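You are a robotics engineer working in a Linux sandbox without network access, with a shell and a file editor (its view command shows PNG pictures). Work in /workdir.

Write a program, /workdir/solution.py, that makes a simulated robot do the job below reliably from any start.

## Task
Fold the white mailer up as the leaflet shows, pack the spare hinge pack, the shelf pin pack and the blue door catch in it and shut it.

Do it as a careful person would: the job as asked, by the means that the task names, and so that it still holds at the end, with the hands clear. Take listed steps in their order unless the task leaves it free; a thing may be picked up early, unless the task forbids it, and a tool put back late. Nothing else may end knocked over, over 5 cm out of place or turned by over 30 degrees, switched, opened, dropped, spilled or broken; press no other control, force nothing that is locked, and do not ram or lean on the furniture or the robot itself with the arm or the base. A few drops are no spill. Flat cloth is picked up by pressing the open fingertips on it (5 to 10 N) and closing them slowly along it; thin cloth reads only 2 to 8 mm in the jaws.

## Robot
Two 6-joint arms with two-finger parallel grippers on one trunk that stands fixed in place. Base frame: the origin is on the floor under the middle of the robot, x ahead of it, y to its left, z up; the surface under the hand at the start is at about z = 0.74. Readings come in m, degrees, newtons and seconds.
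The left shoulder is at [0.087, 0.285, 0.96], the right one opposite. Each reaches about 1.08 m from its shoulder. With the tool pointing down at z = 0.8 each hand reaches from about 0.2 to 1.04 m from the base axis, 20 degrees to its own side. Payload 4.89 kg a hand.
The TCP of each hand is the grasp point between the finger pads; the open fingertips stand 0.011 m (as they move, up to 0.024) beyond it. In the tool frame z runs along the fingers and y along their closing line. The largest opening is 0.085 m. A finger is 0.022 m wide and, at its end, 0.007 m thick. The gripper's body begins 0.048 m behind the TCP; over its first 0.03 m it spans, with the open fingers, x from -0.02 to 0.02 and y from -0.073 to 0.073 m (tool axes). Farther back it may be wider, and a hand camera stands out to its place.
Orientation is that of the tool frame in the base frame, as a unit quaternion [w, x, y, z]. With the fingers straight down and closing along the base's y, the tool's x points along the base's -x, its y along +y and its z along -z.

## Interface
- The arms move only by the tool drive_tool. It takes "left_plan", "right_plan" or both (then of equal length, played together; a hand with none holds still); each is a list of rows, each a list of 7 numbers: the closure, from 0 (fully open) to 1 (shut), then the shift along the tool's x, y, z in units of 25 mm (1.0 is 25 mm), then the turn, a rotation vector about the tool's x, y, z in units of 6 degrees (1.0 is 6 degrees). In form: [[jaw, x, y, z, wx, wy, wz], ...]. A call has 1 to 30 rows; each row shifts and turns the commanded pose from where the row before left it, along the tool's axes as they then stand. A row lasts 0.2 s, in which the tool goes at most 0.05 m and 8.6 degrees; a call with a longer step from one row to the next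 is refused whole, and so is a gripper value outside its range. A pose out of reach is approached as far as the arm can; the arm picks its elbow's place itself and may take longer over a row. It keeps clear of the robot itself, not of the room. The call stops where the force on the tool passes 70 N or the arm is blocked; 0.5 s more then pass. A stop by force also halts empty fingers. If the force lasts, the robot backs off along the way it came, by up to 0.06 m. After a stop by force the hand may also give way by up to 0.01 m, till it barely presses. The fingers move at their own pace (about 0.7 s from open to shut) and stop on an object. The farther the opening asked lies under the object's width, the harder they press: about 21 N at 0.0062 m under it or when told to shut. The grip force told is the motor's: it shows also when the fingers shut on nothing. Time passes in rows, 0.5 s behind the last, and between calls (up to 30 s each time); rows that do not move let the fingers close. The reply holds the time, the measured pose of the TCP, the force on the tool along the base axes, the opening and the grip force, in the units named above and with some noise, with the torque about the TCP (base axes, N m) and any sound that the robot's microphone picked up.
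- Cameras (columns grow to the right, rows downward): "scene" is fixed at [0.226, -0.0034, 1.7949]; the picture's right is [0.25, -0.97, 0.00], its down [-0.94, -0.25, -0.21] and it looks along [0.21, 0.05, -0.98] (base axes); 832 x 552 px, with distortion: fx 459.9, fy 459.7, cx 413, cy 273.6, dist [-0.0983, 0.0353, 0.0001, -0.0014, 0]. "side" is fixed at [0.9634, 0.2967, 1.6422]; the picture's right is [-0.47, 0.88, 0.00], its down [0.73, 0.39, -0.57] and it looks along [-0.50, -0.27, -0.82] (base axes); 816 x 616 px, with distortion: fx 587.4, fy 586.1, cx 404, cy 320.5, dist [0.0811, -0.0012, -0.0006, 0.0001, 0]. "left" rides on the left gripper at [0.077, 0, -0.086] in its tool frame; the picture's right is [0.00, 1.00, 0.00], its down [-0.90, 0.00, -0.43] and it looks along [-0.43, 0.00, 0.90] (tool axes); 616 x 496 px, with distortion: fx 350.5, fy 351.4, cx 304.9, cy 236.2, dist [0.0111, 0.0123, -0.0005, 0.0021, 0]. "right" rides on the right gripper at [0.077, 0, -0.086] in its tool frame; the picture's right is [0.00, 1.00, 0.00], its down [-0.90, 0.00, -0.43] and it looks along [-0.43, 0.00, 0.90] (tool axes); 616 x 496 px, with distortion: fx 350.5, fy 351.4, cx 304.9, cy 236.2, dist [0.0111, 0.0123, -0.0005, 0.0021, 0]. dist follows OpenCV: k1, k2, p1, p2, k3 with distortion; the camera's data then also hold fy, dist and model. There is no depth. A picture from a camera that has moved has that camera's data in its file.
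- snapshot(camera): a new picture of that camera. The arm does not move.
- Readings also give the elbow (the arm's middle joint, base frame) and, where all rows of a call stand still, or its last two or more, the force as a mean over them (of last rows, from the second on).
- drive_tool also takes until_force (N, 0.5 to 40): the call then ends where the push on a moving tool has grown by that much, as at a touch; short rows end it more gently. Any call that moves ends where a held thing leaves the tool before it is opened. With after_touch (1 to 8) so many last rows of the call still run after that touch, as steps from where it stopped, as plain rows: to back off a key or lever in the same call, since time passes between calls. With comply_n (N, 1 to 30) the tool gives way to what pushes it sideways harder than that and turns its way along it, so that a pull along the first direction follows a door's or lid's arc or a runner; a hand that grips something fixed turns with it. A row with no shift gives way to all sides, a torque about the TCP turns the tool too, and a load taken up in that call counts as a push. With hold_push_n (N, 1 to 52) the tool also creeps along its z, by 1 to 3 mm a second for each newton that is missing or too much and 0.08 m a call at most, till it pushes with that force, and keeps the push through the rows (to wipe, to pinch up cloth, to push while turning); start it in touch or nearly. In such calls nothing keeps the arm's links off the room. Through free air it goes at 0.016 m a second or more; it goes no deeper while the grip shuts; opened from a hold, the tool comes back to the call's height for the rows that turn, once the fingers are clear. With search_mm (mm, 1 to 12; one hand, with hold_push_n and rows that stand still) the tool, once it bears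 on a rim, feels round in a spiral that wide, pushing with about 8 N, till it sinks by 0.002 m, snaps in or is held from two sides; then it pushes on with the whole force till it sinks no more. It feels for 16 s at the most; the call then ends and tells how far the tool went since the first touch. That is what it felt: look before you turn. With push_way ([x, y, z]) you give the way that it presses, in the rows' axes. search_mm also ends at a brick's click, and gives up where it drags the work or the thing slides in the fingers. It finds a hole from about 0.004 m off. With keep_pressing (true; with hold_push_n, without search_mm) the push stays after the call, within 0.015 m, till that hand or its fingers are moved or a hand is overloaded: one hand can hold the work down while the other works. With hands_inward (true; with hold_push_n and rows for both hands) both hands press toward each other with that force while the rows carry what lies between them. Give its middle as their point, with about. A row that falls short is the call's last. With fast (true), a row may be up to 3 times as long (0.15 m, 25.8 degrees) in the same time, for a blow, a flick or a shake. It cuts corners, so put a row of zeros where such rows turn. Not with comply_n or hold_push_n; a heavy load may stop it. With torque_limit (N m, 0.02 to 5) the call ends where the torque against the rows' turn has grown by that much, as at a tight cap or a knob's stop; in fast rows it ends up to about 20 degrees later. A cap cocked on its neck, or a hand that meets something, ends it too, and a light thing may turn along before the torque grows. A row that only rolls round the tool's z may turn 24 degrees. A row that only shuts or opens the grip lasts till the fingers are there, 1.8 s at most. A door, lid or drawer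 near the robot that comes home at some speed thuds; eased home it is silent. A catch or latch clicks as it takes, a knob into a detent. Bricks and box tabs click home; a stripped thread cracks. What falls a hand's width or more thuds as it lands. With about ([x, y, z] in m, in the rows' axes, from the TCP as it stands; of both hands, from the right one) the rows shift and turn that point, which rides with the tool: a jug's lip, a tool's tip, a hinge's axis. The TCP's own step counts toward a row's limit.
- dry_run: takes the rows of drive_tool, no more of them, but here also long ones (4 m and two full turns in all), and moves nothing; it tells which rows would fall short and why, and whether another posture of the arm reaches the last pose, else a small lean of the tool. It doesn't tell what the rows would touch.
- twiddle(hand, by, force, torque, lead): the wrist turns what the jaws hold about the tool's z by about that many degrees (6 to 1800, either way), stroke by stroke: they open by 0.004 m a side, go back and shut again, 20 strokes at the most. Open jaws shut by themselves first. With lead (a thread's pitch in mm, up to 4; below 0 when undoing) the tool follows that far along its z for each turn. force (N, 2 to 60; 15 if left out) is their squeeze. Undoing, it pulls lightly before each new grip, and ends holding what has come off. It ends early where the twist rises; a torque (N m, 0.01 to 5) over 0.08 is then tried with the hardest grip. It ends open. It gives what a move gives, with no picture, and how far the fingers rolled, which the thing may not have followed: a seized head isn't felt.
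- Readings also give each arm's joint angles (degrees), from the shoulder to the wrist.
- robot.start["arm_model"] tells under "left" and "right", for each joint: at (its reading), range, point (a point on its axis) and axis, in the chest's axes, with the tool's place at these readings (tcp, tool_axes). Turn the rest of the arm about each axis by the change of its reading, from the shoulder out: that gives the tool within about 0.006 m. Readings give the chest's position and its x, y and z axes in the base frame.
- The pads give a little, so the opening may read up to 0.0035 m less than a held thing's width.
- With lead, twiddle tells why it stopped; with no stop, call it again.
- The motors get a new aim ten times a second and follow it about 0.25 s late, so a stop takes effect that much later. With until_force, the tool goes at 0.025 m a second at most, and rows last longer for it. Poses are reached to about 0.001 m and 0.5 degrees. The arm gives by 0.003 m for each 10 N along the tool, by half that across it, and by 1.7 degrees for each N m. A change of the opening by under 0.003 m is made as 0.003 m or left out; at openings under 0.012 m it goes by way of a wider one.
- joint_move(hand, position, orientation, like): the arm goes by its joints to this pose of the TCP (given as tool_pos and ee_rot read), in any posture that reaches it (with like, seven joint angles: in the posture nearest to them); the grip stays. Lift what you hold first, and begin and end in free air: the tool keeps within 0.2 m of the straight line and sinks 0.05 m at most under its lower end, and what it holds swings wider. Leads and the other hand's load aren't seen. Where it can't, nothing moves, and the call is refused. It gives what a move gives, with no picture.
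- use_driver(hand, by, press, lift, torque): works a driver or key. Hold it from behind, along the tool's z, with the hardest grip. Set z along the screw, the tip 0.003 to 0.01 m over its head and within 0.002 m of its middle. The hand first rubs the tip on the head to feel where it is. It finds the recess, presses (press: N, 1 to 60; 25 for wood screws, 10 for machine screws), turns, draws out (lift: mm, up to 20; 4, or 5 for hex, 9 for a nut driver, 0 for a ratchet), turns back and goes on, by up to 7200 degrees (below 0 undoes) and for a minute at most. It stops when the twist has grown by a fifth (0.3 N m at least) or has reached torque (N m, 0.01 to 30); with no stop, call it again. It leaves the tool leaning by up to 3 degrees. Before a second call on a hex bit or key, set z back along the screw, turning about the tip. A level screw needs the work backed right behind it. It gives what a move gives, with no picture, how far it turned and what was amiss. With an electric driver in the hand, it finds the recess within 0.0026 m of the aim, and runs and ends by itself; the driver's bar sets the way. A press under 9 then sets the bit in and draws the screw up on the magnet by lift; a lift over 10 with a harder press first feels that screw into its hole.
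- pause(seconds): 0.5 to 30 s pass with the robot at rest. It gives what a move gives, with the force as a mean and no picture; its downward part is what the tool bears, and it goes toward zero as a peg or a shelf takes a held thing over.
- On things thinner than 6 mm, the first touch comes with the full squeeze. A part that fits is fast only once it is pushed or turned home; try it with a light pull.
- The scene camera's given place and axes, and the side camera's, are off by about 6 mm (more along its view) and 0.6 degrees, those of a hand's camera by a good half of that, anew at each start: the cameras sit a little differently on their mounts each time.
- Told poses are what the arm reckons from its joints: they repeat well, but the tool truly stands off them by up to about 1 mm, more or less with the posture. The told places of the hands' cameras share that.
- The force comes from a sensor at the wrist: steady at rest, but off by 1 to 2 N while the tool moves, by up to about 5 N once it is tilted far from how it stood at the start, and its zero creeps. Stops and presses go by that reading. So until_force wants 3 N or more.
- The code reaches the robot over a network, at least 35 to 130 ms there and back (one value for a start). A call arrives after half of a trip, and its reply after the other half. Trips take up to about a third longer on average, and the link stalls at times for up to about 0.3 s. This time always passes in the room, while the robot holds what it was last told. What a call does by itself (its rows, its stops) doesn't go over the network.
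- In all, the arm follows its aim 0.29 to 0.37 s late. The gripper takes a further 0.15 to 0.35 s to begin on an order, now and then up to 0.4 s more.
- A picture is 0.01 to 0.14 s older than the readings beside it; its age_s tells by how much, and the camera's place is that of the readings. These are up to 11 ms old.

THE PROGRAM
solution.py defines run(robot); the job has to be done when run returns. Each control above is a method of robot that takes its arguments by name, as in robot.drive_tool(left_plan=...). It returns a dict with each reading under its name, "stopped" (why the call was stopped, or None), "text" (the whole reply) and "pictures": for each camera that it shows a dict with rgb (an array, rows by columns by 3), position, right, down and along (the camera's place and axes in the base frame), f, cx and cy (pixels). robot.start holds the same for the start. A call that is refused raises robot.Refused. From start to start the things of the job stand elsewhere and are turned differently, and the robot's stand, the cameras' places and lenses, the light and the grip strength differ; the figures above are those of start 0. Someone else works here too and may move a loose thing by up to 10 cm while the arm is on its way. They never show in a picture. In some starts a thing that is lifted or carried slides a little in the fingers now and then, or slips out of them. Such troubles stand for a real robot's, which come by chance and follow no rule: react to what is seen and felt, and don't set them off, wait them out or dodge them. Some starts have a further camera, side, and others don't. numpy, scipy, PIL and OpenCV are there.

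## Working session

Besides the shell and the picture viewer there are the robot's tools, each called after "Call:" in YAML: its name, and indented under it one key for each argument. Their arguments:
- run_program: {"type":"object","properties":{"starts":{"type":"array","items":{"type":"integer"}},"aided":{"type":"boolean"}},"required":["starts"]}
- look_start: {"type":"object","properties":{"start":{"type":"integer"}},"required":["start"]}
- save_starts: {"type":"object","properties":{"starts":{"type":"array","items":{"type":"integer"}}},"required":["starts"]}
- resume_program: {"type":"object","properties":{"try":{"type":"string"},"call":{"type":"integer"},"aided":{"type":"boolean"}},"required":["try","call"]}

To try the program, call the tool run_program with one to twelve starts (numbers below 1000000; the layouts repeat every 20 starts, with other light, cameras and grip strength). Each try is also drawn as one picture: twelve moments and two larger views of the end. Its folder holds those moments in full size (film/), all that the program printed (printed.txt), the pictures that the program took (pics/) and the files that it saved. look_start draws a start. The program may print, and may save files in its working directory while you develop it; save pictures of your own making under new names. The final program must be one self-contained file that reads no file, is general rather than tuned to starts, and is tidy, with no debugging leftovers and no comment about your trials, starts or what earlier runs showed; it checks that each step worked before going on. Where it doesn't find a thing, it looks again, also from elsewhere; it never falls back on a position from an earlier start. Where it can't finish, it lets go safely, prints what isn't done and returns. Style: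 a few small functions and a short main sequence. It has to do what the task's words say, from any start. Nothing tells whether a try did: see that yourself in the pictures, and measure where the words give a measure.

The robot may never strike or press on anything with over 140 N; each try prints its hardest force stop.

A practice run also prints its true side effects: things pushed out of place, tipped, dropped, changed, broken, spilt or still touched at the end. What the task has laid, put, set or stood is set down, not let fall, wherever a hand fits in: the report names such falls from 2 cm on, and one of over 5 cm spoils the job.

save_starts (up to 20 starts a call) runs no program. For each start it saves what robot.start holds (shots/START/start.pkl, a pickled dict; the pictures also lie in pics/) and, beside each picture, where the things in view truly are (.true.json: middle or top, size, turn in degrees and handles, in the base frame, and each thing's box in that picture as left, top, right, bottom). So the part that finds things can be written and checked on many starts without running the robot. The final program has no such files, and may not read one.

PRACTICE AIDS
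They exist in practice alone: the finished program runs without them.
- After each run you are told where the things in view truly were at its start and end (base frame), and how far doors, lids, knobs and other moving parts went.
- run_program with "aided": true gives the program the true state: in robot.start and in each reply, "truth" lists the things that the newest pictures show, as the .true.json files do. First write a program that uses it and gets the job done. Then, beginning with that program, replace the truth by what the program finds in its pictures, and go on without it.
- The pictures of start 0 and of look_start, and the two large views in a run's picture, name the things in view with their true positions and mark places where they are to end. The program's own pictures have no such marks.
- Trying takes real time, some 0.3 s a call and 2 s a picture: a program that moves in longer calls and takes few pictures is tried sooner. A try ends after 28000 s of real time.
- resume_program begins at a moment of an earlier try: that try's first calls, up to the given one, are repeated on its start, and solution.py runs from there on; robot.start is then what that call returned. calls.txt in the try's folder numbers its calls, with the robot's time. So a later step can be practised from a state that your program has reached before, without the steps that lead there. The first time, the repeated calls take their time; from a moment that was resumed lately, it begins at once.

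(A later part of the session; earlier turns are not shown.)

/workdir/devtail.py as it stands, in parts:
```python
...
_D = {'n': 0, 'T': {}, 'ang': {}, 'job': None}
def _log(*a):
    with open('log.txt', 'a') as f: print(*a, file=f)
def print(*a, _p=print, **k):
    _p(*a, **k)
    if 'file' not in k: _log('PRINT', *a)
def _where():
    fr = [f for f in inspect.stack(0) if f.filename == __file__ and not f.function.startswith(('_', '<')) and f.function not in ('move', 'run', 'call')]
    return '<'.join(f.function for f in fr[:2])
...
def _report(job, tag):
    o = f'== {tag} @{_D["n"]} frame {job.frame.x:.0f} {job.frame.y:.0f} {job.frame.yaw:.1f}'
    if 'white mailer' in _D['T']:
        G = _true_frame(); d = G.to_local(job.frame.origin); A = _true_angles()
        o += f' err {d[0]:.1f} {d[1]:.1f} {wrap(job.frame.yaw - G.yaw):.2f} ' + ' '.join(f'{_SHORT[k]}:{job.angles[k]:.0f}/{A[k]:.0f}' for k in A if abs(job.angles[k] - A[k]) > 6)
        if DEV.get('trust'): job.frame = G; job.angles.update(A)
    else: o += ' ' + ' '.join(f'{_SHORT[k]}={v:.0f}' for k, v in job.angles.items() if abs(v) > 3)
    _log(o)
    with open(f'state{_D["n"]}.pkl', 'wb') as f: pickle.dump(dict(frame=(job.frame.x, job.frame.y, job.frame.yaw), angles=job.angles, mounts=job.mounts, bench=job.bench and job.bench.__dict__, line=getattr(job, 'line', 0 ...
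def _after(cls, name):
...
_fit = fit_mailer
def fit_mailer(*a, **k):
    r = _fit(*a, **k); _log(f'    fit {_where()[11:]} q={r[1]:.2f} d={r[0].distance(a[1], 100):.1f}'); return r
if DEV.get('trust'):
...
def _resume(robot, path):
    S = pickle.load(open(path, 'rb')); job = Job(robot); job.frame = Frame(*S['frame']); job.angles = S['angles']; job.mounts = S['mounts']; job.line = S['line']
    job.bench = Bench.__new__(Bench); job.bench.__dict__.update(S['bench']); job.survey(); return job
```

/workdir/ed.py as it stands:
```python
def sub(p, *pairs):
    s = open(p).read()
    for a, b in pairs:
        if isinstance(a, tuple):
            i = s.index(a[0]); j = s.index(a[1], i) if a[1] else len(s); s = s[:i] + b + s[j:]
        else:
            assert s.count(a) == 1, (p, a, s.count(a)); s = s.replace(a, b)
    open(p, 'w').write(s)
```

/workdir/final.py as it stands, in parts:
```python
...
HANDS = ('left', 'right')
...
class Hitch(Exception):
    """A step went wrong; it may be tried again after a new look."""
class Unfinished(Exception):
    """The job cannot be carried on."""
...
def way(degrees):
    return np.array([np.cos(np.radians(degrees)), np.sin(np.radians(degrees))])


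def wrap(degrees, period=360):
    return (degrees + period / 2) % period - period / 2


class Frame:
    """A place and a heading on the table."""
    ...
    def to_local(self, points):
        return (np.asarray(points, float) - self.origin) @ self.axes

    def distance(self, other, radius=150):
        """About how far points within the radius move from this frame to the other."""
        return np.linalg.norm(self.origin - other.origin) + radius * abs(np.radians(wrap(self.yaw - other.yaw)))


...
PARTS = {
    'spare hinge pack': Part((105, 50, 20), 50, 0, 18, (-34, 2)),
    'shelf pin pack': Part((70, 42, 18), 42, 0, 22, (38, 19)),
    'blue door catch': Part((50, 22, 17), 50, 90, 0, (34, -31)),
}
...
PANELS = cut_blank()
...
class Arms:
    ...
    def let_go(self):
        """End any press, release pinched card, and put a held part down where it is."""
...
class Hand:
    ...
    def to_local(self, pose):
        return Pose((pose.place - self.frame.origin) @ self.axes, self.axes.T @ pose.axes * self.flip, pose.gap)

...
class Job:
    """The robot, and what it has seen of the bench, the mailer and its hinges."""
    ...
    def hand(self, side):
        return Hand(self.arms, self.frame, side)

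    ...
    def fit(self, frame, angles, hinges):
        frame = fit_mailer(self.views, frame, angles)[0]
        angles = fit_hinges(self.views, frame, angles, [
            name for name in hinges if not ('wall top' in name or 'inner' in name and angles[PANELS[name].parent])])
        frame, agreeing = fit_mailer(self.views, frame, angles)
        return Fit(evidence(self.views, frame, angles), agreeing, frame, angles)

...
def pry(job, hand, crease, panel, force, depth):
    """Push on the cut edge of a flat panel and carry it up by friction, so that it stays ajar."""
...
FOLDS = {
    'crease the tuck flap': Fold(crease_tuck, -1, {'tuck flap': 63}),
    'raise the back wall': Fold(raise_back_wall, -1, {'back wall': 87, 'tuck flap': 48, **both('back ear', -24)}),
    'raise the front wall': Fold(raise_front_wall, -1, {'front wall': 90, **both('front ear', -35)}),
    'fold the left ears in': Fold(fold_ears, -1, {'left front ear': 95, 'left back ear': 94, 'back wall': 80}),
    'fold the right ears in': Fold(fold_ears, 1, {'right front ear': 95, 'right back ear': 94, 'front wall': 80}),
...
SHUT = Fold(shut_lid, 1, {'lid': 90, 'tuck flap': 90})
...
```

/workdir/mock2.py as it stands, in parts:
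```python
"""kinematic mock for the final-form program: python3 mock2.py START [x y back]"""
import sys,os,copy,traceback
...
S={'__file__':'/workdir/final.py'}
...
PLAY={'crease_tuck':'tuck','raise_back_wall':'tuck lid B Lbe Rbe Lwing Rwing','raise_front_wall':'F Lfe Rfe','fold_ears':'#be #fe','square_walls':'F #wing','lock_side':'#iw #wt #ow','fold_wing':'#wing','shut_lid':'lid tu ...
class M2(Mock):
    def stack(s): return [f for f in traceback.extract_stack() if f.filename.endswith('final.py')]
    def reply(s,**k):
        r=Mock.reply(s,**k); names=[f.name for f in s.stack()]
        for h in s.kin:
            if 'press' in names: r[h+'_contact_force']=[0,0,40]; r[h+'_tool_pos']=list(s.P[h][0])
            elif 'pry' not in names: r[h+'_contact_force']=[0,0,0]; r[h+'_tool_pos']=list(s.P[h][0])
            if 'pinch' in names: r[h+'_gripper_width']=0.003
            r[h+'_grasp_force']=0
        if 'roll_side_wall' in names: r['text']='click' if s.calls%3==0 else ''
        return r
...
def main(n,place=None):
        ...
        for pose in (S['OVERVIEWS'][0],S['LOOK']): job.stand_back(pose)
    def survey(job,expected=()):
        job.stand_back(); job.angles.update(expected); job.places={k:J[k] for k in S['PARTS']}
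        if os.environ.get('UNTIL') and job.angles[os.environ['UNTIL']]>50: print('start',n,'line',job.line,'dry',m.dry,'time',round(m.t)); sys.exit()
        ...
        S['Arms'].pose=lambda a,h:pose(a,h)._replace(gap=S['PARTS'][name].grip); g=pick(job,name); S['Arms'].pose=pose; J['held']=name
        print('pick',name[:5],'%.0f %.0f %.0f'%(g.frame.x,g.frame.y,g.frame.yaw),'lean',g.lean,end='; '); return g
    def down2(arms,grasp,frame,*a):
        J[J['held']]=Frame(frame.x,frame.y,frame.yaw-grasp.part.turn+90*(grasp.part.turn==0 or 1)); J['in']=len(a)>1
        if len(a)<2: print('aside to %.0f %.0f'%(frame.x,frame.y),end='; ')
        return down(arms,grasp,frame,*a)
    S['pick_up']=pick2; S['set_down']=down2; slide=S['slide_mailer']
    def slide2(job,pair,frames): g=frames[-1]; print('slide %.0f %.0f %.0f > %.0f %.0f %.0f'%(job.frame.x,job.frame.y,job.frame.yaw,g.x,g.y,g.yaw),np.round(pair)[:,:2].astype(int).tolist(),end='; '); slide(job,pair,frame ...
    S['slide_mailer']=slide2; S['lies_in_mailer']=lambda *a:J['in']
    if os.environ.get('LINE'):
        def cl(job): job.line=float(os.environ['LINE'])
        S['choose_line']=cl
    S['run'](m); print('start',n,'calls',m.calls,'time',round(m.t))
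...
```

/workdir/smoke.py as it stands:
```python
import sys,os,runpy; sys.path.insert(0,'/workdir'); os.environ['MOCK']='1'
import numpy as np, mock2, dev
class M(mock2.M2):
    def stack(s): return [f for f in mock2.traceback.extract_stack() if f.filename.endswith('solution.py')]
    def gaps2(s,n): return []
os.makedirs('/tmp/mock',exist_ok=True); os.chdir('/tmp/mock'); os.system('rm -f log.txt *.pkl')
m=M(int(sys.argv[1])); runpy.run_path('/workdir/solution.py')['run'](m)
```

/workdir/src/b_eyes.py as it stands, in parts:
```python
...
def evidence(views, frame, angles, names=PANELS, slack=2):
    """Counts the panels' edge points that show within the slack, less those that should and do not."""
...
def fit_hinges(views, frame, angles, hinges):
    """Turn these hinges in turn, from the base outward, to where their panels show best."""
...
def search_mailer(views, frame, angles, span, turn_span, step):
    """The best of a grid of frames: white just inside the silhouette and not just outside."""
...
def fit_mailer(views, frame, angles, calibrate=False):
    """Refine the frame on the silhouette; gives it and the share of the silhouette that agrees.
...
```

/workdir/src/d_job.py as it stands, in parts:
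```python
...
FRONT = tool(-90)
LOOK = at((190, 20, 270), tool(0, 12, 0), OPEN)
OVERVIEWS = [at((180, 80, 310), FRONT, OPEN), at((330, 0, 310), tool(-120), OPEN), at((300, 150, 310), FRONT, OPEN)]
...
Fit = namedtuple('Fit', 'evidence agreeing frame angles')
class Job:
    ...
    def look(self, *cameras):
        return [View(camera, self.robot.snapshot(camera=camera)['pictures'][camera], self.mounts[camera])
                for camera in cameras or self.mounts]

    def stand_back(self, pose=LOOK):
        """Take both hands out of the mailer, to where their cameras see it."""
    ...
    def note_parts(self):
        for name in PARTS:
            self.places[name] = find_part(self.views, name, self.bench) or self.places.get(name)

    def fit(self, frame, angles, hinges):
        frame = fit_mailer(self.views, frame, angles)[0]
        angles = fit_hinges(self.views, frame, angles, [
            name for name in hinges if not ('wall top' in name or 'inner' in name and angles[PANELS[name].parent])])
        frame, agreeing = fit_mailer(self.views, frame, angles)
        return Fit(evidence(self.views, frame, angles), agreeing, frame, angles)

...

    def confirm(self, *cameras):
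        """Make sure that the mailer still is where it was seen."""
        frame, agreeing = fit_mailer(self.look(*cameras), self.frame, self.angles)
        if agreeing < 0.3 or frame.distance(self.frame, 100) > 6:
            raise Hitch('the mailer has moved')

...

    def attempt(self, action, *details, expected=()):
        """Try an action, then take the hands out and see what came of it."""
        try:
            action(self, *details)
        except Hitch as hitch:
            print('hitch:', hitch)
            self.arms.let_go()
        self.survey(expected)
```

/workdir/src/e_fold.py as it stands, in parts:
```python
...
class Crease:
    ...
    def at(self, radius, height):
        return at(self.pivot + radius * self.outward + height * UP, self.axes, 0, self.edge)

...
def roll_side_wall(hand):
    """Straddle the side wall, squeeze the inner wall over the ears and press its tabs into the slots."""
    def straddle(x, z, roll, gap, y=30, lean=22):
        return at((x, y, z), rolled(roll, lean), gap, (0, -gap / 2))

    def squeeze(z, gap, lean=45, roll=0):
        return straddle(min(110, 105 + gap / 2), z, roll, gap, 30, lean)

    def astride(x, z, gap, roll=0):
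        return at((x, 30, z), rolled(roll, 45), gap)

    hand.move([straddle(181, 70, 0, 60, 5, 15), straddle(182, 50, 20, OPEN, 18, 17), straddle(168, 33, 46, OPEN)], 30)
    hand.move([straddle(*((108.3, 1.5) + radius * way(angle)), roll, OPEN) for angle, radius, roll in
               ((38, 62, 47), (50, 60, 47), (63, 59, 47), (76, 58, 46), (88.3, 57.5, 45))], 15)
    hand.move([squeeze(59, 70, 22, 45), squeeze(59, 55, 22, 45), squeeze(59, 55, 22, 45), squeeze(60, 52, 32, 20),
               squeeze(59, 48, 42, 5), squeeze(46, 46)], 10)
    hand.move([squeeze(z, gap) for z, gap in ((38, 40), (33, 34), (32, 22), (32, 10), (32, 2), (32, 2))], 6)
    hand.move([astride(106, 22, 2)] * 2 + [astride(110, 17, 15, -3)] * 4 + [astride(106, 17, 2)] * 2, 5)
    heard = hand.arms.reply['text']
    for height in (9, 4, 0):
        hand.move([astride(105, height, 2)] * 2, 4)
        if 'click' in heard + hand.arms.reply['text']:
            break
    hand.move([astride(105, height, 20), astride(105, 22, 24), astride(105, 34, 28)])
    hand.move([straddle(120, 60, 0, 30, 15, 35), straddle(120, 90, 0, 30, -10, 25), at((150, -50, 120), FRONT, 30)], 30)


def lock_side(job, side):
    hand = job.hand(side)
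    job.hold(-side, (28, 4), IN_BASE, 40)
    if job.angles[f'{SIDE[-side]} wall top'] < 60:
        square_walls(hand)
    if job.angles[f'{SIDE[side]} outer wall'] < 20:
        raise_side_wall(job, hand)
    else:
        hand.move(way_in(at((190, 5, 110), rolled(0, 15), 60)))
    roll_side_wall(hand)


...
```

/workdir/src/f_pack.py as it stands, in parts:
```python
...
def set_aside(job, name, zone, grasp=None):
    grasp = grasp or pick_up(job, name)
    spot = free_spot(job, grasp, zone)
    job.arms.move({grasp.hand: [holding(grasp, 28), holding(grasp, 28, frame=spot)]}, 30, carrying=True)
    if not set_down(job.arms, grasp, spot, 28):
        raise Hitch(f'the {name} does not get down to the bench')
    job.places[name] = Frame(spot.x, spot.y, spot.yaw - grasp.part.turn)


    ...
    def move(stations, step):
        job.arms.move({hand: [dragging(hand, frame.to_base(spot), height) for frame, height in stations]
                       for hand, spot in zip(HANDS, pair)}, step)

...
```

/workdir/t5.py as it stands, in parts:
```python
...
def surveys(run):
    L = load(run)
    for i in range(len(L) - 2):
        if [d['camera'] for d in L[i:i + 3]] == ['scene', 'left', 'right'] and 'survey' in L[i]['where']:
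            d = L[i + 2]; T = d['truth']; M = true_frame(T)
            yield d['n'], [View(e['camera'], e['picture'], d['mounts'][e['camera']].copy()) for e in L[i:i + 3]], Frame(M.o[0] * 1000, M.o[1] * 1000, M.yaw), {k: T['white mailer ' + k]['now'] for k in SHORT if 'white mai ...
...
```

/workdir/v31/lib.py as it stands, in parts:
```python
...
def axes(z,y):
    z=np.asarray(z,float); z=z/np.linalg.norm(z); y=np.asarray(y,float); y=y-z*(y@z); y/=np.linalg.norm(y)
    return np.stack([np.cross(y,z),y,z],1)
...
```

```bash
cd /workdir && python3 - <<'EOF'
from ed import sub
sub('src/f_pack.py', ("spot.yaw - grasp.part.turn)", "spot.yaw + 90 - grasp.part.turn)"))
sub('mock2.py', ("            elif 'pry' not in names:", "            elif 'pry' in names and getattr(s,'pry',0): r[h+'_contact_force']=list(60*s.pry); r[h+'_tool_pos']=list(s.P[h][0]+0.006*s.pry)\n            else:"),
 ("    S['slide_mailer']=slide2;", "    pry=S['pry']\n    def pry2(job,hand,crease,*a):\n        mv=hand.move; cnt=[0]\n        def mv2(*b,**k): cnt[0]+=1; m.pry=None; m.pry=(hand.axes@crease.outward).view(Truthy) if cnt[0]==2 else 0; return mv(*b,**k)\n        hand.move=mv2; pry(job,hand,crease,*a); hand.move=mv; m.pry=0\n    S['pry']=pry2\n    S['slide_mailer']=slide2;"),
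 ("class M2(", "class Truthy(np.ndarray):\n    def __bool__(s): return True\nclass M2("))
EOF
./build; export OMP_NUM_THREADS=1; (python3 mock2.py 2 > /tmp/a.txt 2>&1 &  python3 mock2.py 16 > /tmp/b.txt 2>&1; wait); cat /tmp/a.txt /tmp/b.txt | sed 's/<attempt.*|/ |/' | cut -c1-260
```

```text
1266 solution.py
pick spare 579 252 -33 lean 10; aside to 777 296; slide 585 -131 -62 > 501 20 -90 [[-209, 0], [209, 0]]; slide 501 20 -90 > 626 20 -90 [[-209, 0], [209, 0]]; NEAR pry:747<raise_front_wall:826 | hands=6@2cam
slide 626 20 -90 > 570 20 -90 [[-209, 0], [209, 0]]; NEAR overfold:775<fold_ears:849 | l.link-F=2@11
NEAR overfold:775<fold_ears:849 | r.link-F=2@11
NEAR roll_side_wall:898<lock_side:918 | r.pad-Rbe=-1@7, r.link-Rfe=-0@7
NEAR roll_side_wall:899<lock_side:918 | r.pad-Rfe=3@5, r.link-Rfe=-1@4, r.pad-Rbe=-1@5, r.link-Rbe=-0@2, r.palm-Rfe=0@9
NEAR roll_side_wall:902<lock_side:918 | r.pad-Rfe=2@2, r.link-Rfe=-1@1, r.palm-Rfe=-1@1, r.pad-Rbe=-1@0, r.link-Rbe=-1@0
NEAR roll_side_wall:905<lock_side:918 | r.palm-Rfe=-1@0
NEAR roll_side_wall:898<lock_side:918 | l.pad-Lbe=-1@6, l.link-Lfe=-1@7, l.pad-Lfe=1@7
NEAR roll_side_wall:899<lock_side:918 | l.pad-Lfe=-1@4, l.link-Lfe=-1@9, l.pad-Lbe=-1@2, l.link-Lbe=-1@9, l.palm-Lfe=2@9
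NEAR roll_side_wall:902<lock_side:918 | l.pad-Lfe=-1@2, l.link-Lfe=-1@2, l.palm-Lfe=-1@0, l.pad-Lbe=-1@0, l.link-Lbe=-1@2
NEAR roll_side_wall:905<lock_side:918 | l.palm-Lfe=-0@0
pick spare 777 296 -90 lean 10; pick shelf 644 -480 -146 lean 10; pick blue  813 -276 -173 lean 10; NEAR hold:695<shut_lid:951 | l.pad-Low=-1@1, l.pad-Lwt=-1@1, l.pad-Liw=-1@1, l.pad-Lfe=0@1
NEAR press:526<hold:696<shut_lid:951 | l.pad-Lfe=0@0, l.pad-Low=-1@0, l.pad-Lwt=-1@0, l.pad-Liw=-1@0
NEAR stand_back:632 | r.arm-tuck=-2@0, r.link-tuck=-1@3, r.link-Rwing=0@4
The mailer is folded, packed and shut.
start 2 calls 209 time 493
pick blue  303 -221 -132 lean 10; aside to 398 -267; slide 368 85 -67 > 370 50 -90 [[-124, 178], [138, -101]]; slide 370 50 -90 > 508 50 -90 [[-209, 0], [209, 0]]; NEAR pry:747<raise_front_wall:826 | hands=6@2cam
NEAR overfold:775<fold_ears:849 | l.link-F=2@11
NEAR overfold:775<fold_ears:849 | r.link-F=2@11
NEAR roll_side_wall:898<lock_side:918 | r.pad-Rbe=-1@7, r.link-Rfe=-0@7
NEAR roll_side_wall:899<lock_side:918 | r.pad-Rfe=3@5, r.link-Rfe=-1@4, r.pad-Rbe=-1@5, r.link-Rbe=-0@2, r.palm-Rfe=0@9
NEAR roll_side_wall:902<lock_side:918 | r.pad-Rfe=2@2, r.link-Rfe=-1@1, r.palm-Rfe=-1@1, r.pad-Rbe=-1@0, r.link-Rbe=-1@0
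NEAR roll_side_wall:902<lock_side:918 | r.palm-F=3@1, r.pad-Rfe=1@1, r.link-Rfe=-1@1, r.palm-Rfe=-1@0, r.pad-Rbe=-1@1, r.link-Rbe=-1@0
NEAR roll_side_wall:905<lock_side:918 | r.palm-F=3@0, r.palm-Rfe=-1@0
NEAR roll_side_wall:898<lock_side:918 | l.pad-Lbe=-1@6, l.link-Lfe=-1@7, l.pad-Lfe=1@7
NEAR roll_side_wall:899<lock_side:918 | l.pad-Lfe=-1@4, l.link-Lfe=-1@9, l.pad-Lbe=-1@2, l.link-Lbe=-1@9, l.palm-Lfe=2@9
NEAR roll_side_wall:902<lock_side:918 | l.pad-Lfe=-1@2, l.link-Lfe=-1@2, l.palm-Lfe=-1@0, l.pad-Lbe=-1@0, l.link-Lbe=-1@2
NEAR roll_side_wall:902<lock_side:918 | l.pad-Lfe=-1@0, l.link-Lfe=-1@0, l.palm-Lfe=-1@0, l.pad-Lbe=-1@0, l.link-Lbe=-1@1
NEAR roll_side_wall:905<lock_side:918 | l.palm-Lfe=-0@0
pick spare 328 400 -143 lean -15; aside to 430 385; pick spare 430 385 -90 lean 10; pick shelf 497 -331 -16 lean 10; pick blue  398 -267 -90 lean 10; NEAR hold:695<shut_lid:951 | l.pad-Low=-1@1, l.pad-Lwt=-1@1, l.pad-Liw=-1@1, l.pad-Lfe=0@1
NEAR press:526<hold:696<shut_lid:951 | l.pad-Lfe=0@0, l.pad-Low=-1@0, l.pad-Lwt=-1@0, l.pad-Liw=-1@0
NEAR stand_back:632 | r.arm-tuck=-2@0, r.link-tuck=-1@3, r.link-Rwing=0@4
The mailer is folded, packed and shut.
start 16 calls 215 time 490
```

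```bash
cd /workdir && cat > t7.py <<'EOF'
"""survey offline: previous angles + expected, frame perturbed"""
import sys, time; from t5 import *
rng = np.random.default_rng(int(sys.argv[1])); big = int(sys.argv[2])
for run in sys.argv[3:]:
    prev = dict.fromkeys(PANELS, 0.0); steps = list(FOLDS.values()) + [SHUT]; out = []
    for n, views, G, A, F0, A0 in surveys(run):
        if F0.distance(G) > 40: continue
        job = Job.__new__(Job); job.stand_back = lambda p: None; job.look = lambda: views; job.note_parts = lambda: None
        exp = next((s.angles for s in steps if all(A0[k] == v or abs(A0[k] - v) < 9 for k, v in s.angles.items()) and any(abs(prev[k] - v) > 25 for k, v in s.angles.items() if v > 50)), {})
        job.angles = dict(prev); a = rng.uniform(0, 360); job.frame = Frame(G.x + big * way(a)[0], G.y + big * way(a)[1], G.yaw + rng.uniform(-1, 1) * big / 4)
        fits = []; fit = job.fit
        def fit2(*a): r = fit(*a); fits.append(r); return r
        job.fit = fit2; t = time.time()
        try: job.survey(exp)
        except Unfinished: print(n, 'LOST', [round(f.agreeing, 2) for f in fits[:4]]); prev = {**prev, **A}; continue
        d = G.to_local(job.frame.origin); E = job.angles; err = job.frame.distance(G, 100)
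        ok = all(E[k] > v - (6 if k == 'lid' else 13) for k, v in exp.items() if v > 50)
        out.append(err)
        bad = ' '.join(f'{SHORT[k]}:{E[k]:.0f}/{A[k]:.0f}' for k in A if abs(E[k] - A[k]) > 8 and (k in exp or k in ('lid', 'tuck flap', 'back wall', 'front wall')))
        wrong = [f.agreeing for f in fits if f.frame.distance(G, 100) > 8]
        if err > 3 or not ok or bad or max(wrong + [0]) > 0.4: print(run[4:], n, f'{time.time() - t:.1f}s', 'ok' if ok else 'NOT', [f'{f.agreeing:.2f}/{f.evidence:.0f}' for f in fits], f'err {d[0]:.1f} {d[1]:.1f} {wrap(job.frame.yaw - G.yaw):.2f}', bad, flush=True)
        prev = E
    print(run, len(out), 'mean err %.1f' % np.mean(out))
EOF
export OMP_NUM_THREADS=1; python3 t7.py 1 4 034_start{0,2,16,246} > /tmp/a.txt 2>&1 & python3 t7.py 1 100 034_start{0,2,16,246} > /tmp/b.txt 2>&1; wait; cat /tmp/a.txt; echo; cat /tmp/b.txt
```

```text
start0 192 2.9s NOT ['0.77/492', '0.75/499'] err -1.2 0.0 0.09 Lwt:0/90 Liw:104/90
start0 206 3.1s NOT ['0.78/429', '0.75/445'] err -1.5 -0.2 0.10 Lwt:0/90 Liw:104/90
start0 220 3.1s NOT ['0.83/371', '0.72/391'] err -1.5 0.5 -0.01 Lwt:0/90 Liw:104/90
start0 237 2.9s NOT ['0.77/388', '0.74/403'] err -1.2 0.5 -0.05 Lwt:0/90 Liw:104/90
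start0 257 3.1s NOT ['0.77/390', '0.73/406'] err -1.4 0.4 0.03 Lwt:0/90 Liw:104/90
start0 273 3.0s NOT ['0.76/386', '0.72/399'] err -1.2 0.4 -0.04 Lwt:0/90 Liw:104/90
start0 290 2.8s ok ['0.67/182', '0.49/168'] err -0.1 0.1 -0.38 B:103/91 lid:0/53 tuck:98/52
034_start0 16 mean err 1.2
start2 63 2.4s NOT ['0.88/343', '0.90/344'] err -0.7 -1.7 0.08 
start2 409 6.6s NOT ['0.59/381', '0.47/103', '0.59/381', '0.47/103'] err 0.5 -4.1 0.00 F:119/90
034_start2 25 mean err 2.0
start16 66 2.4s NOT ['0.91/369', '0.89/371'] err -0.3 -1.1 0.26 
start16 159 3.1s ok ['0.87/432', '0.82/413'] err 0.1 -1.0 0.22 tuck:60/50
start16 178 1.4s ok ['0.80/425'] err 0.0 -1.0 0.28 F:-8/0
start16 308 3.0s ok ['0.82/460', '0.72/455'] err 0.8 -0.6 0.17 Lwt:90/80 Liw:90/99
start16 336 2.9s ok ['0.81/469', '0.81/469'] err 0.6 -0.8 0.21 Rwing:86/95
start16 442 2.5s NOT ['0.62/362', '0.56/177'] err 1.2 -2.9 0.20 
034_start16 18 mean err 1.6
start246 56 2.5s NOT ['0.82/367', '0.83/369'] err 0.2 -0.7 0.02 
start246 128 2.9s NOT ['0.76/409', '0.82/422'] err 0.1 0.0 -0.02 
start246 145 3.0s NOT ['0.78/417', '0.82/424'] err 0.0 -0.2 0.00 
034_start246 9 mean err 0.5

start0 192 7.5s NOT ['0.09/-230', '0.06/-231', '0.77/492', '0.75/499'] err -1.2 0.0 0.09 Lwt:0/90 Liw:104/90
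start0 206 2.9s NOT ['0.32/11', '0.76/367'] err 0.6 0.0 -0.12 Lwt:0/90 Liw:71/90
start0 220 7.3s NOT ['0.12/-278', '0.11/-261', '0.83/371', '0.75/384'] err -1.0 -0.0 0.06 Lwt:0/90 Liw:108/90
start0 237 7.6s NOT ['0.14/-137', '0.14/-127', '0.77/388', '0.77/399'] err -1.3 0.1 0.12 Lwt:0/90 Liw:104/90
start0 257 7.4s NOT ['0.21/-80', '0.13/-160', '0.77/387', '0.78/401'] err -1.4 0.0 0.12 Lwt:0/90 Liw:100/90
start0 273 7.5s NOT ['0.14/-194', '0.12/-189', '0.77/387', '0.71/397'] err -1.2 0.4 -0.01 Lwt:0/90
start0 290 7.5s ok ['0.13/-240', '0.15/-235', '0.68/182', '0.46/166'] err -0.1 0.1 -0.36 B:103/91 lid:0/53 tuck:98/52
034_start0 16 mean err 1.1
start2 63 6.6s NOT ['0.09/-220', '0.09/-202', '0.88/343', '0.90/344'] err -0.7 -1.7 0.08 
start2 409 5.6s NOT ['0.07/-281', '0.06/-301', '0.59/381', '0.47/103'] err 0.5 -4.1 0.00 F:119/90
034_start2 25 mean err 2.0
start16 66 6.2s NOT ['0.08/-218', '0.08/-168', '0.91/369', '0.89/371'] err -0.3 -1.1 0.26 
start16 159 7.5s ok ['0.17/-148', '0.07/-247', '0.87/432', '0.82/413'] err 0.1 -1.0 0.22 tuck:60/50
start16 178 3.1s ok ['0.07/-269', '0.80/425'] err 0.0 -1.0 0.28 F:-8/0
start16 282 7.2s NOT ['0.03/-296', '0.16/-324', '0.85/490', '0.74/491'] err 0.3 -1.9 -0.00 Rwt:0/94 Riw:104/86
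start16 308 7.5s NOT ['0.09/-230', '0.17/-261', '0.58/309', '0.57/319'] err 1.1 -1.3 0.15 Rwt:0/94 Riw:100/86
start16 442 5.5s NOT ['0.08/-296', '0.07/-268', '0.45/248', '0.47/41'] err 1.1 -4.6 0.52 
034_start16 18 mean err 1.8
start246 56 5.9s NOT ['0.36/-71', '0.38/-18', '0.82/367', '0.83/369'] err 0.2 -0.7 0.02 
start246 128 7.2s NOT ['0.10/-229', '0.08/-238', '0.76/409', '0.82/422'] err 0.1 0.0 -0.02 
start246 145 7.2s NOT ['0.04/-230', '0.09/-172', '0.78/417', '0.82/424'] err 0.0 -0.2 0.00 
034_start246 9 mean err 0.5
```

```bash
cd /workdir && python3 - <<'EOF'
from ed import sub
sub('src/d_job.py', (("    def fit(", "    def confirm("), '''    def fit(self, frame, angles, hinges, credit):
        """The best frame and hinge angles near these. A rolled side wall holds itself and the walls beside it."""
        held = [f'{side} {panel}' for side in HANDS for panel in ('wall top', 'inner wall', 'front ear', 'back ear')
                if panel == 'wall top' or angles[side + ' wall top']]
        held += ['front wall', 'back wall'] * any(angles[side + ' wall top'] for side in HANDS)
        frame = fit_mailer(self.views, frame, angles)[0]
        angles = fit_hinges(self.views, frame, angles, set(hinges) - set(held))
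        frame, agreeing = fit_mailer(self.views, frame, angles)
        return Fit(evidence(self.views, frame, angles) + credit, agreeing, frame, angles)

    def survey(self, expected=(), credit=0):
        """Measure where the mailer is and how it is folded: as it was, as it is expected, or in between."""
        guesses = [(self.angles, 0)] + ([({**self.angles, **expected}, credit)] if expected else [])
        hinges = ['back wall', 'front wall', 'lid', 'tuck flap', *expected]
        for pose in (LOOK, *OVERVIEWS, LOOK):
            self.stand_back(pose)
            self.views = self.look()
            fits = [self.fit(self.frame, angles, hinges, credit) for angles, credit in guesses]
            if max(fits, key=lambda fit: fit.evidence).agreeing < 0.62:
                fits += [self.fit(search_mailer(self.views, self.frame, angles, 144, 40, 9), angles, hinges, credit)
                         for angles, credit in guesses]
            best = max(fits, key=lambda fit: fit.evidence)
            if best.agreeing > 0.42:
                self.frame, self.angles = best.frame, best.angles
                self.note_parts()
                return
        raise Unfinished('the mailer cannot be made out')

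'''), (("    def attempt(", None), '''    def attempt(self, action, *details, expected=()):
        """Try an action, then take the hands out and see what came of it."""
        try:
            action(self, *details)
            credit = 60
        except Hitch as hitch:
            print('hitch:', hitch)
            self.arms.let_go()
            credit = 0
        self.survey(expected, credit)
'''))
sub('src/e_fold.py', (("    heard = hand.arms.reply", "\n\ndef lock_side"), '''    heard = hand.arms.reply['text']
    for height in (9, 4, 0):
        hand.move([astride(105, height, 2)] * 2, 4)
        heard += hand.arms.reply['text']
        if 'click' in heard:
            break
    hand.move([astride(105, height, 20), astride(105, 22, 24), astride(105, 34, 28)])
    hand.move([straddle(120, 60, 0, 30, 15, 35), straddle(120, 90, 0, 30, -10, 25), at((150, -50, 120), FRONT, 30)], 30)
    if 'click' not in heard:
        raise Hitch('the tabs did not click')
'''))
sub('t7.py', ("job.survey(exp)", "job.survey(exp, 60)"))
EOF
./build; export OMP_NUM_THREADS=1; python3 t7.py 1 4 034_start{0,2,16,246} > /tmp/a.txt 2>&1 & python3 t7.py 1 100 034_start{0,2,16,246} > /tmp/b.txt 2>&1; wait; cat /tmp/a.txt; echo; cat /tmp/b.txt
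```

```text
1274 solution.py
start0 290 1.2s NOT ['0.79/413', '0.78/460'] err -0.1 -0.3 -0.19 
034_start0 16 mean err 1.0
start2 63 2.2s NOT ['0.90/344', '0.88/403'] err -0.6 -1.6 0.08 tuck:12/3
start2 72 1.1s ok ['0.88/347'] err -0.8 -1.4 0.06 tuck:12/3
start2 81 1.1s ok ['0.88/348'] err -0.8 -1.7 0.07 tuck:12/3
start2 409 1.2s NOT ['0.67/403', '0.67/464'] err 0.5 -0.9 -0.00 
034_start2 25 mean err 1.7
start16 66 2.2s NOT ['0.89/371', '0.91/429'] err -0.1 -0.9 0.26 
start16 159 2.7s ok ['0.82/413', '0.87/492'] err 0.1 -1.0 0.22 tuck:60/50
start16 178 1.1s ok ['0.80/425'] err 0.0 -1.0 0.28 F:-8/0
start16 308 1.8s ok ['0.72/455', '0.82/520'] err 0.8 -0.6 0.17 Lwt:90/80 Liw:90/99
start16 442 1.2s NOT ['0.68/363', '0.68/429'] err 1.1 -1.0 0.30 
034_start16 18 mean err 1.5
start246 56 2.1s NOT ['0.83/369', '0.82/427'] err 0.2 -0.5 0.04 tuck:11/0
start246 128 2.6s NOT ['0.83/425', '0.76/479'] err 0.1 -0.4 -0.04 F:18/0 Lfe:-11/0 Rfe:-9/0
start246 145 2.7s NOT ['0.80/426', '0.77/488'] err -0.0 -0.6 -0.02 F:18/3 Lfe:-9/0
034_start246 9 mean err 0.7

start0 290 3.7s NOT ['0.06/-249', '0.21/-98', '0.79/406', '0.78/452'] err -0.1 -0.3 -0.19 
034_start0 16 mean err 1.0
start2 63 6.0s NOT ['0.09/-202', '0.09/-160', '0.90/344', '0.88/403'] err -0.6 -1.6 0.08 tuck:12/3
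start2 72 3.0s ok ['0.10/-241', '0.88/347'] err -0.8 -1.4 0.06 tuck:12/3
start2 81 2.8s ok ['0.10/-220', '0.88/348'] err -0.8 -1.7 0.07 tuck:12/3
start2 409 3.4s NOT ['0.21/-236', '0.10/-190', '0.67/403', '0.67/464'] err 0.5 -0.9 -0.00 
034_start2 25 mean err 1.7
start16 66 5.7s NOT ['0.08/-168', '0.08/-158', '0.89/371', '0.91/429'] err -0.1 -0.9 0.26 
start16 159 7.0s ok ['0.07/-247', '0.17/-88', '0.82/413', '0.87/492'] err 0.1 -1.0 0.22 tuck:60/50
start16 178 2.9s ok ['0.07/-269', '0.80/425'] err 0.0 -1.0 0.28 F:-8/0
start16 308 4.8s ok ['0.11/-282', '0.16/-132', '0.72/455', '0.82/520'] err 0.8 -0.6 0.16 Lwt:90/80 Liw:90/99
start16 442 3.7s NOT ['0.05/-308', '0.07/-195', '0.68/363', '0.68/429'] err 1.1 -1.0 0.30 
034_start16 18 mean err 1.5
start246 56 5.7s NOT ['0.38/-18', '0.36/-11', '0.83/369', '0.82/427'] err 0.2 -0.5 0.04 tuck:11/0
start246 128 7.0s NOT ['0.05/-264', '0.10/-176', '0.83/425', '0.76/479'] err 0.1 -0.4 -0.04 F:18/0 Lfe:-11/0 Rfe:-9/0
start246 145 6.8s NOT ['0.09/-177', '0.07/-163', '0.80/426', '0.77/488'] err -0.0 -0.6 -0.02 F:18/3 Lfe:-9/0
034_start246 9 mean err 0.7
```

```bash
cd /workdir && python3 - <<'EOF'
from ed import sub
sub('src/d_job.py', (("    def fit(", "    def confirm("), '''    def fit(self, frame, angles, hinges, smooth):
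        """The best frame and hinge angles near these.

        A rolled side wall holds the walls beside it. It shows few edges, so it is given credit if all went smoothly.
        """
        rolled_up = [side for side in HANDS if angles[side + ' wall top']]
        held = {f'{side} {panel}' for side in rolled_up for panel in ('inner wall', 'front ear', 'back ear')}
        held |= {'left wall top', 'right wall top', *['front wall', 'back wall'] * bool(rolled_up)}
        frame = fit_mailer(self.views, frame, angles)[0]
        angles = fit_hinges(self.views, frame, angles, set(hinges) - held)
        frame, agreeing = fit_mailer(self.views, frame, angles)
        return Fit(evidence(self.views, frame, angles) + 60 * smooth * len(rolled_up), agreeing, frame, angles)

    def survey(self, expected=(), smooth=False):
        """Measure where the mailer is and how it is folded: as it was, as it is expected, or in between."""
        guesses = [self.angles] + ([{**self.angles, **expected}] if expected else [])
        hinges = ['back wall', 'front wall', 'lid', 'tuck flap', *expected]
        for pose in (LOOK, *OVERVIEWS, LOOK):
            self.stand_back(pose)
            self.views = self.look()
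            fits = [self.fit(self.frame, angles, hinges, smooth) for angles in guesses]
            if max(fits, key=lambda fit: fit.evidence).agreeing < 0.62:
                fits += [self.fit(search_mailer(self.views, self.frame, angles, 144, 40, 9), angles, hinges, smooth)
                         for angles in guesses]
            best = max(fits, key=lambda fit: fit.evidence)
            if best.agreeing > 0.42:
                self.frame, self.angles = best.frame, best.angles
                self.note_parts()
                return
        raise Unfinished('the mailer cannot be made out')

'''), (("    def attempt(", None), '''    def attempt(self, action, *details, expected=()):
        """Try an action, then take the hands out and see what came of it."""
        smooth = True
        try:
            action(self, *details)
        except Hitch as hitch:
            print('hitch:', hitch)
            self.arms.let_go()
            smooth = False
        self.survey(expected, smooth)
'''))
sub('t7.py', ("job.survey(exp, 60)", "job.survey(exp, True)"))
sub('mock2.py', ("def survey(job,expected=()):", "def survey(job,expected=(),smooth=0):"))
sub('devtail.py', ("""    r = _fit(*a, **k); _log(f'    fit {_where()[11:]} q={r[1]:.2f} d={r[0].distance(a[1], 100):.1f}'); return r""",
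 """    r = _fit(*a, **k); w = _where()[11:]
    if w != 'fit': _log(f'    fit {w} q={r[1]:.2f} d={r[0].distance(a[1], 100):.1f}')
    return r
_jfit = Job.fit
def _new_fit(job, *a):
    r = _jfit(job, *a); _D.setdefault('fits', []).append(f'{r.agreeing:.2f}/{r.evidence:.0f}'); return r
Job.fit = _new_fit"""),
 ("""    _log(o)
    with open""", """    _log(o, *_D.pop('fits', []))
    with open"""),
 ("line=getattr(job, 'line', 0)), f)", "line=getattr(job, 'line', 0), places={k: v and (v.x, v.y, v.yaw) for k, v in job.places.items()}), f)"),
 ("job.line = S['line']\n", "job.line = S['line']; job.places = {k: v and Frame(*v) for k, v in S.get('places', dict.fromkeys(PARTS)).items()}\n"))
EOF
./build; export OMP_NUM_THREADS=1; python3 t7.py 1 4 034_start{0,246} > /tmp/a.txt 2>&1 & python3 t7.py 1 4 034_start{2,16} > /tmp/b.txt 2>&1; wait; cat /tmp/a.txt /tmp/b.txt; ./build "DEV={}"; timeout 300 python3 smoke.py 3 2>&1 | tail -8; tail -5 /tmp/mock/log.txt
```

```text
1277 solution.py
start0 290 1.2s NOT ['0.79/533', '0.78/520'] err -0.1 -0.4 -0.19 
034_start0 16 mean err 1.0
start246 56 2.1s NOT ['0.83/369', '0.82/367'] err 0.2 -0.7 0.02 
start246 128 2.7s NOT ['0.82/422', '0.76/409'] err 0.1 0.0 -0.02 
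start246 145 2.7s NOT ['0.82/424', '0.78/417'] err 0.0 -0.2 0.00 
034_start246 9 mean err 0.5
start2 63 2.1s NOT ['0.90/344', '0.88/343'] err -0.7 -1.7 0.08 
start2 409 1.2s NOT ['0.67/522', '0.67/522'] err 0.5 -0.9 -0.00 
034_start2 25 mean err 1.7
start16 66 2.2s NOT ['0.89/371', '0.91/369'] err -0.3 -1.1 0.26 
start16 159 2.6s ok ['0.82/413', '0.87/432'] err 0.1 -1.0 0.22 tuck:60/50
start16 178 1.0s ok ['0.80/425'] err 0.0 -1.0 0.28 F:-8/0
start16 308 1.7s ok ['0.72/515', '0.82/580'] err 0.8 -0.6 0.16 Lwt:90/80 Liw:90/99
start16 442 1.2s NOT ['0.68/483', '0.68/489'] err 1.1 -1.0 0.30 
034_start16 18 mean err 1.5
1374 solution.py
REACH call:1313<hold:699<crease_tuck:790<attempt:708<make_fold:124 row 11 right [  16.   64.   31.   67.   63. -174.] 0.0 15
REACH call:1313<pry:740<crease_tuck:791<attempt:708<make_fold:1247 row 12 left [  12.   -3.  123.  115.   84. -178.] 0.0 8
REACH call:1313<sweep:761<crease_tuck:792<attempt:708<make_fold:12 row 0 left [   7.   14.  124.  138.   90. -259.] 0.0 3
REACH call:1313<sweep:762<crease_tuck:792<attempt:708<make_fold:12 row 0 left [   6.   24.  127.  151.   90. -260.] 0.0 1
REACH call:1313<crease_tuck:794<attempt:708<make_fold:1247 row 0 left [  13.   20.  121.  142.   90. -254.] 0.0 2
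REACH call:1313<stand_back:632<survey:677<_new:1344<attempt:713<ma row 0 left [   8.   12.  122.  134.   90. -258.] 0.0 2
REACH call:1313<stand_back:632<survey:677<_new:1344<attempt:713<ma row 3 right [  18.   30.   93.   96.   62. -172.] 0.0 4
Stopped: the fold does not stay. Not done: crease the tuck flap, raise the back wall, raise the front wall, fold the left ears in, fold the right ears in, lock the right side, lock the left side, fold the left wing, fold the right wing, pack the spare hinge pack, pack the shelf pin pack, pack the blue door catch, shut the lid.
[687] 976s stand_back<survey l r
== survey @690 frame 528 -86 3.8 err -0.3 -0.9 -0.27 tuck:39/-0 0.90/247 0.87/248
PRINT Stopped: the fold does not stay. Not done: crease the tuck flap, raise the back wall, raise the front wall, fold the left ears in, fold the right ears in, lock the right side, lock the left side, fold the left wing, fold the right wing, pack the spare hinge pack, pack the shelf pin pack, pack the blue door catch, shut the lid.
[691] 978s stand_back l r
END Mon Dec 28 14:33:05 2026
```

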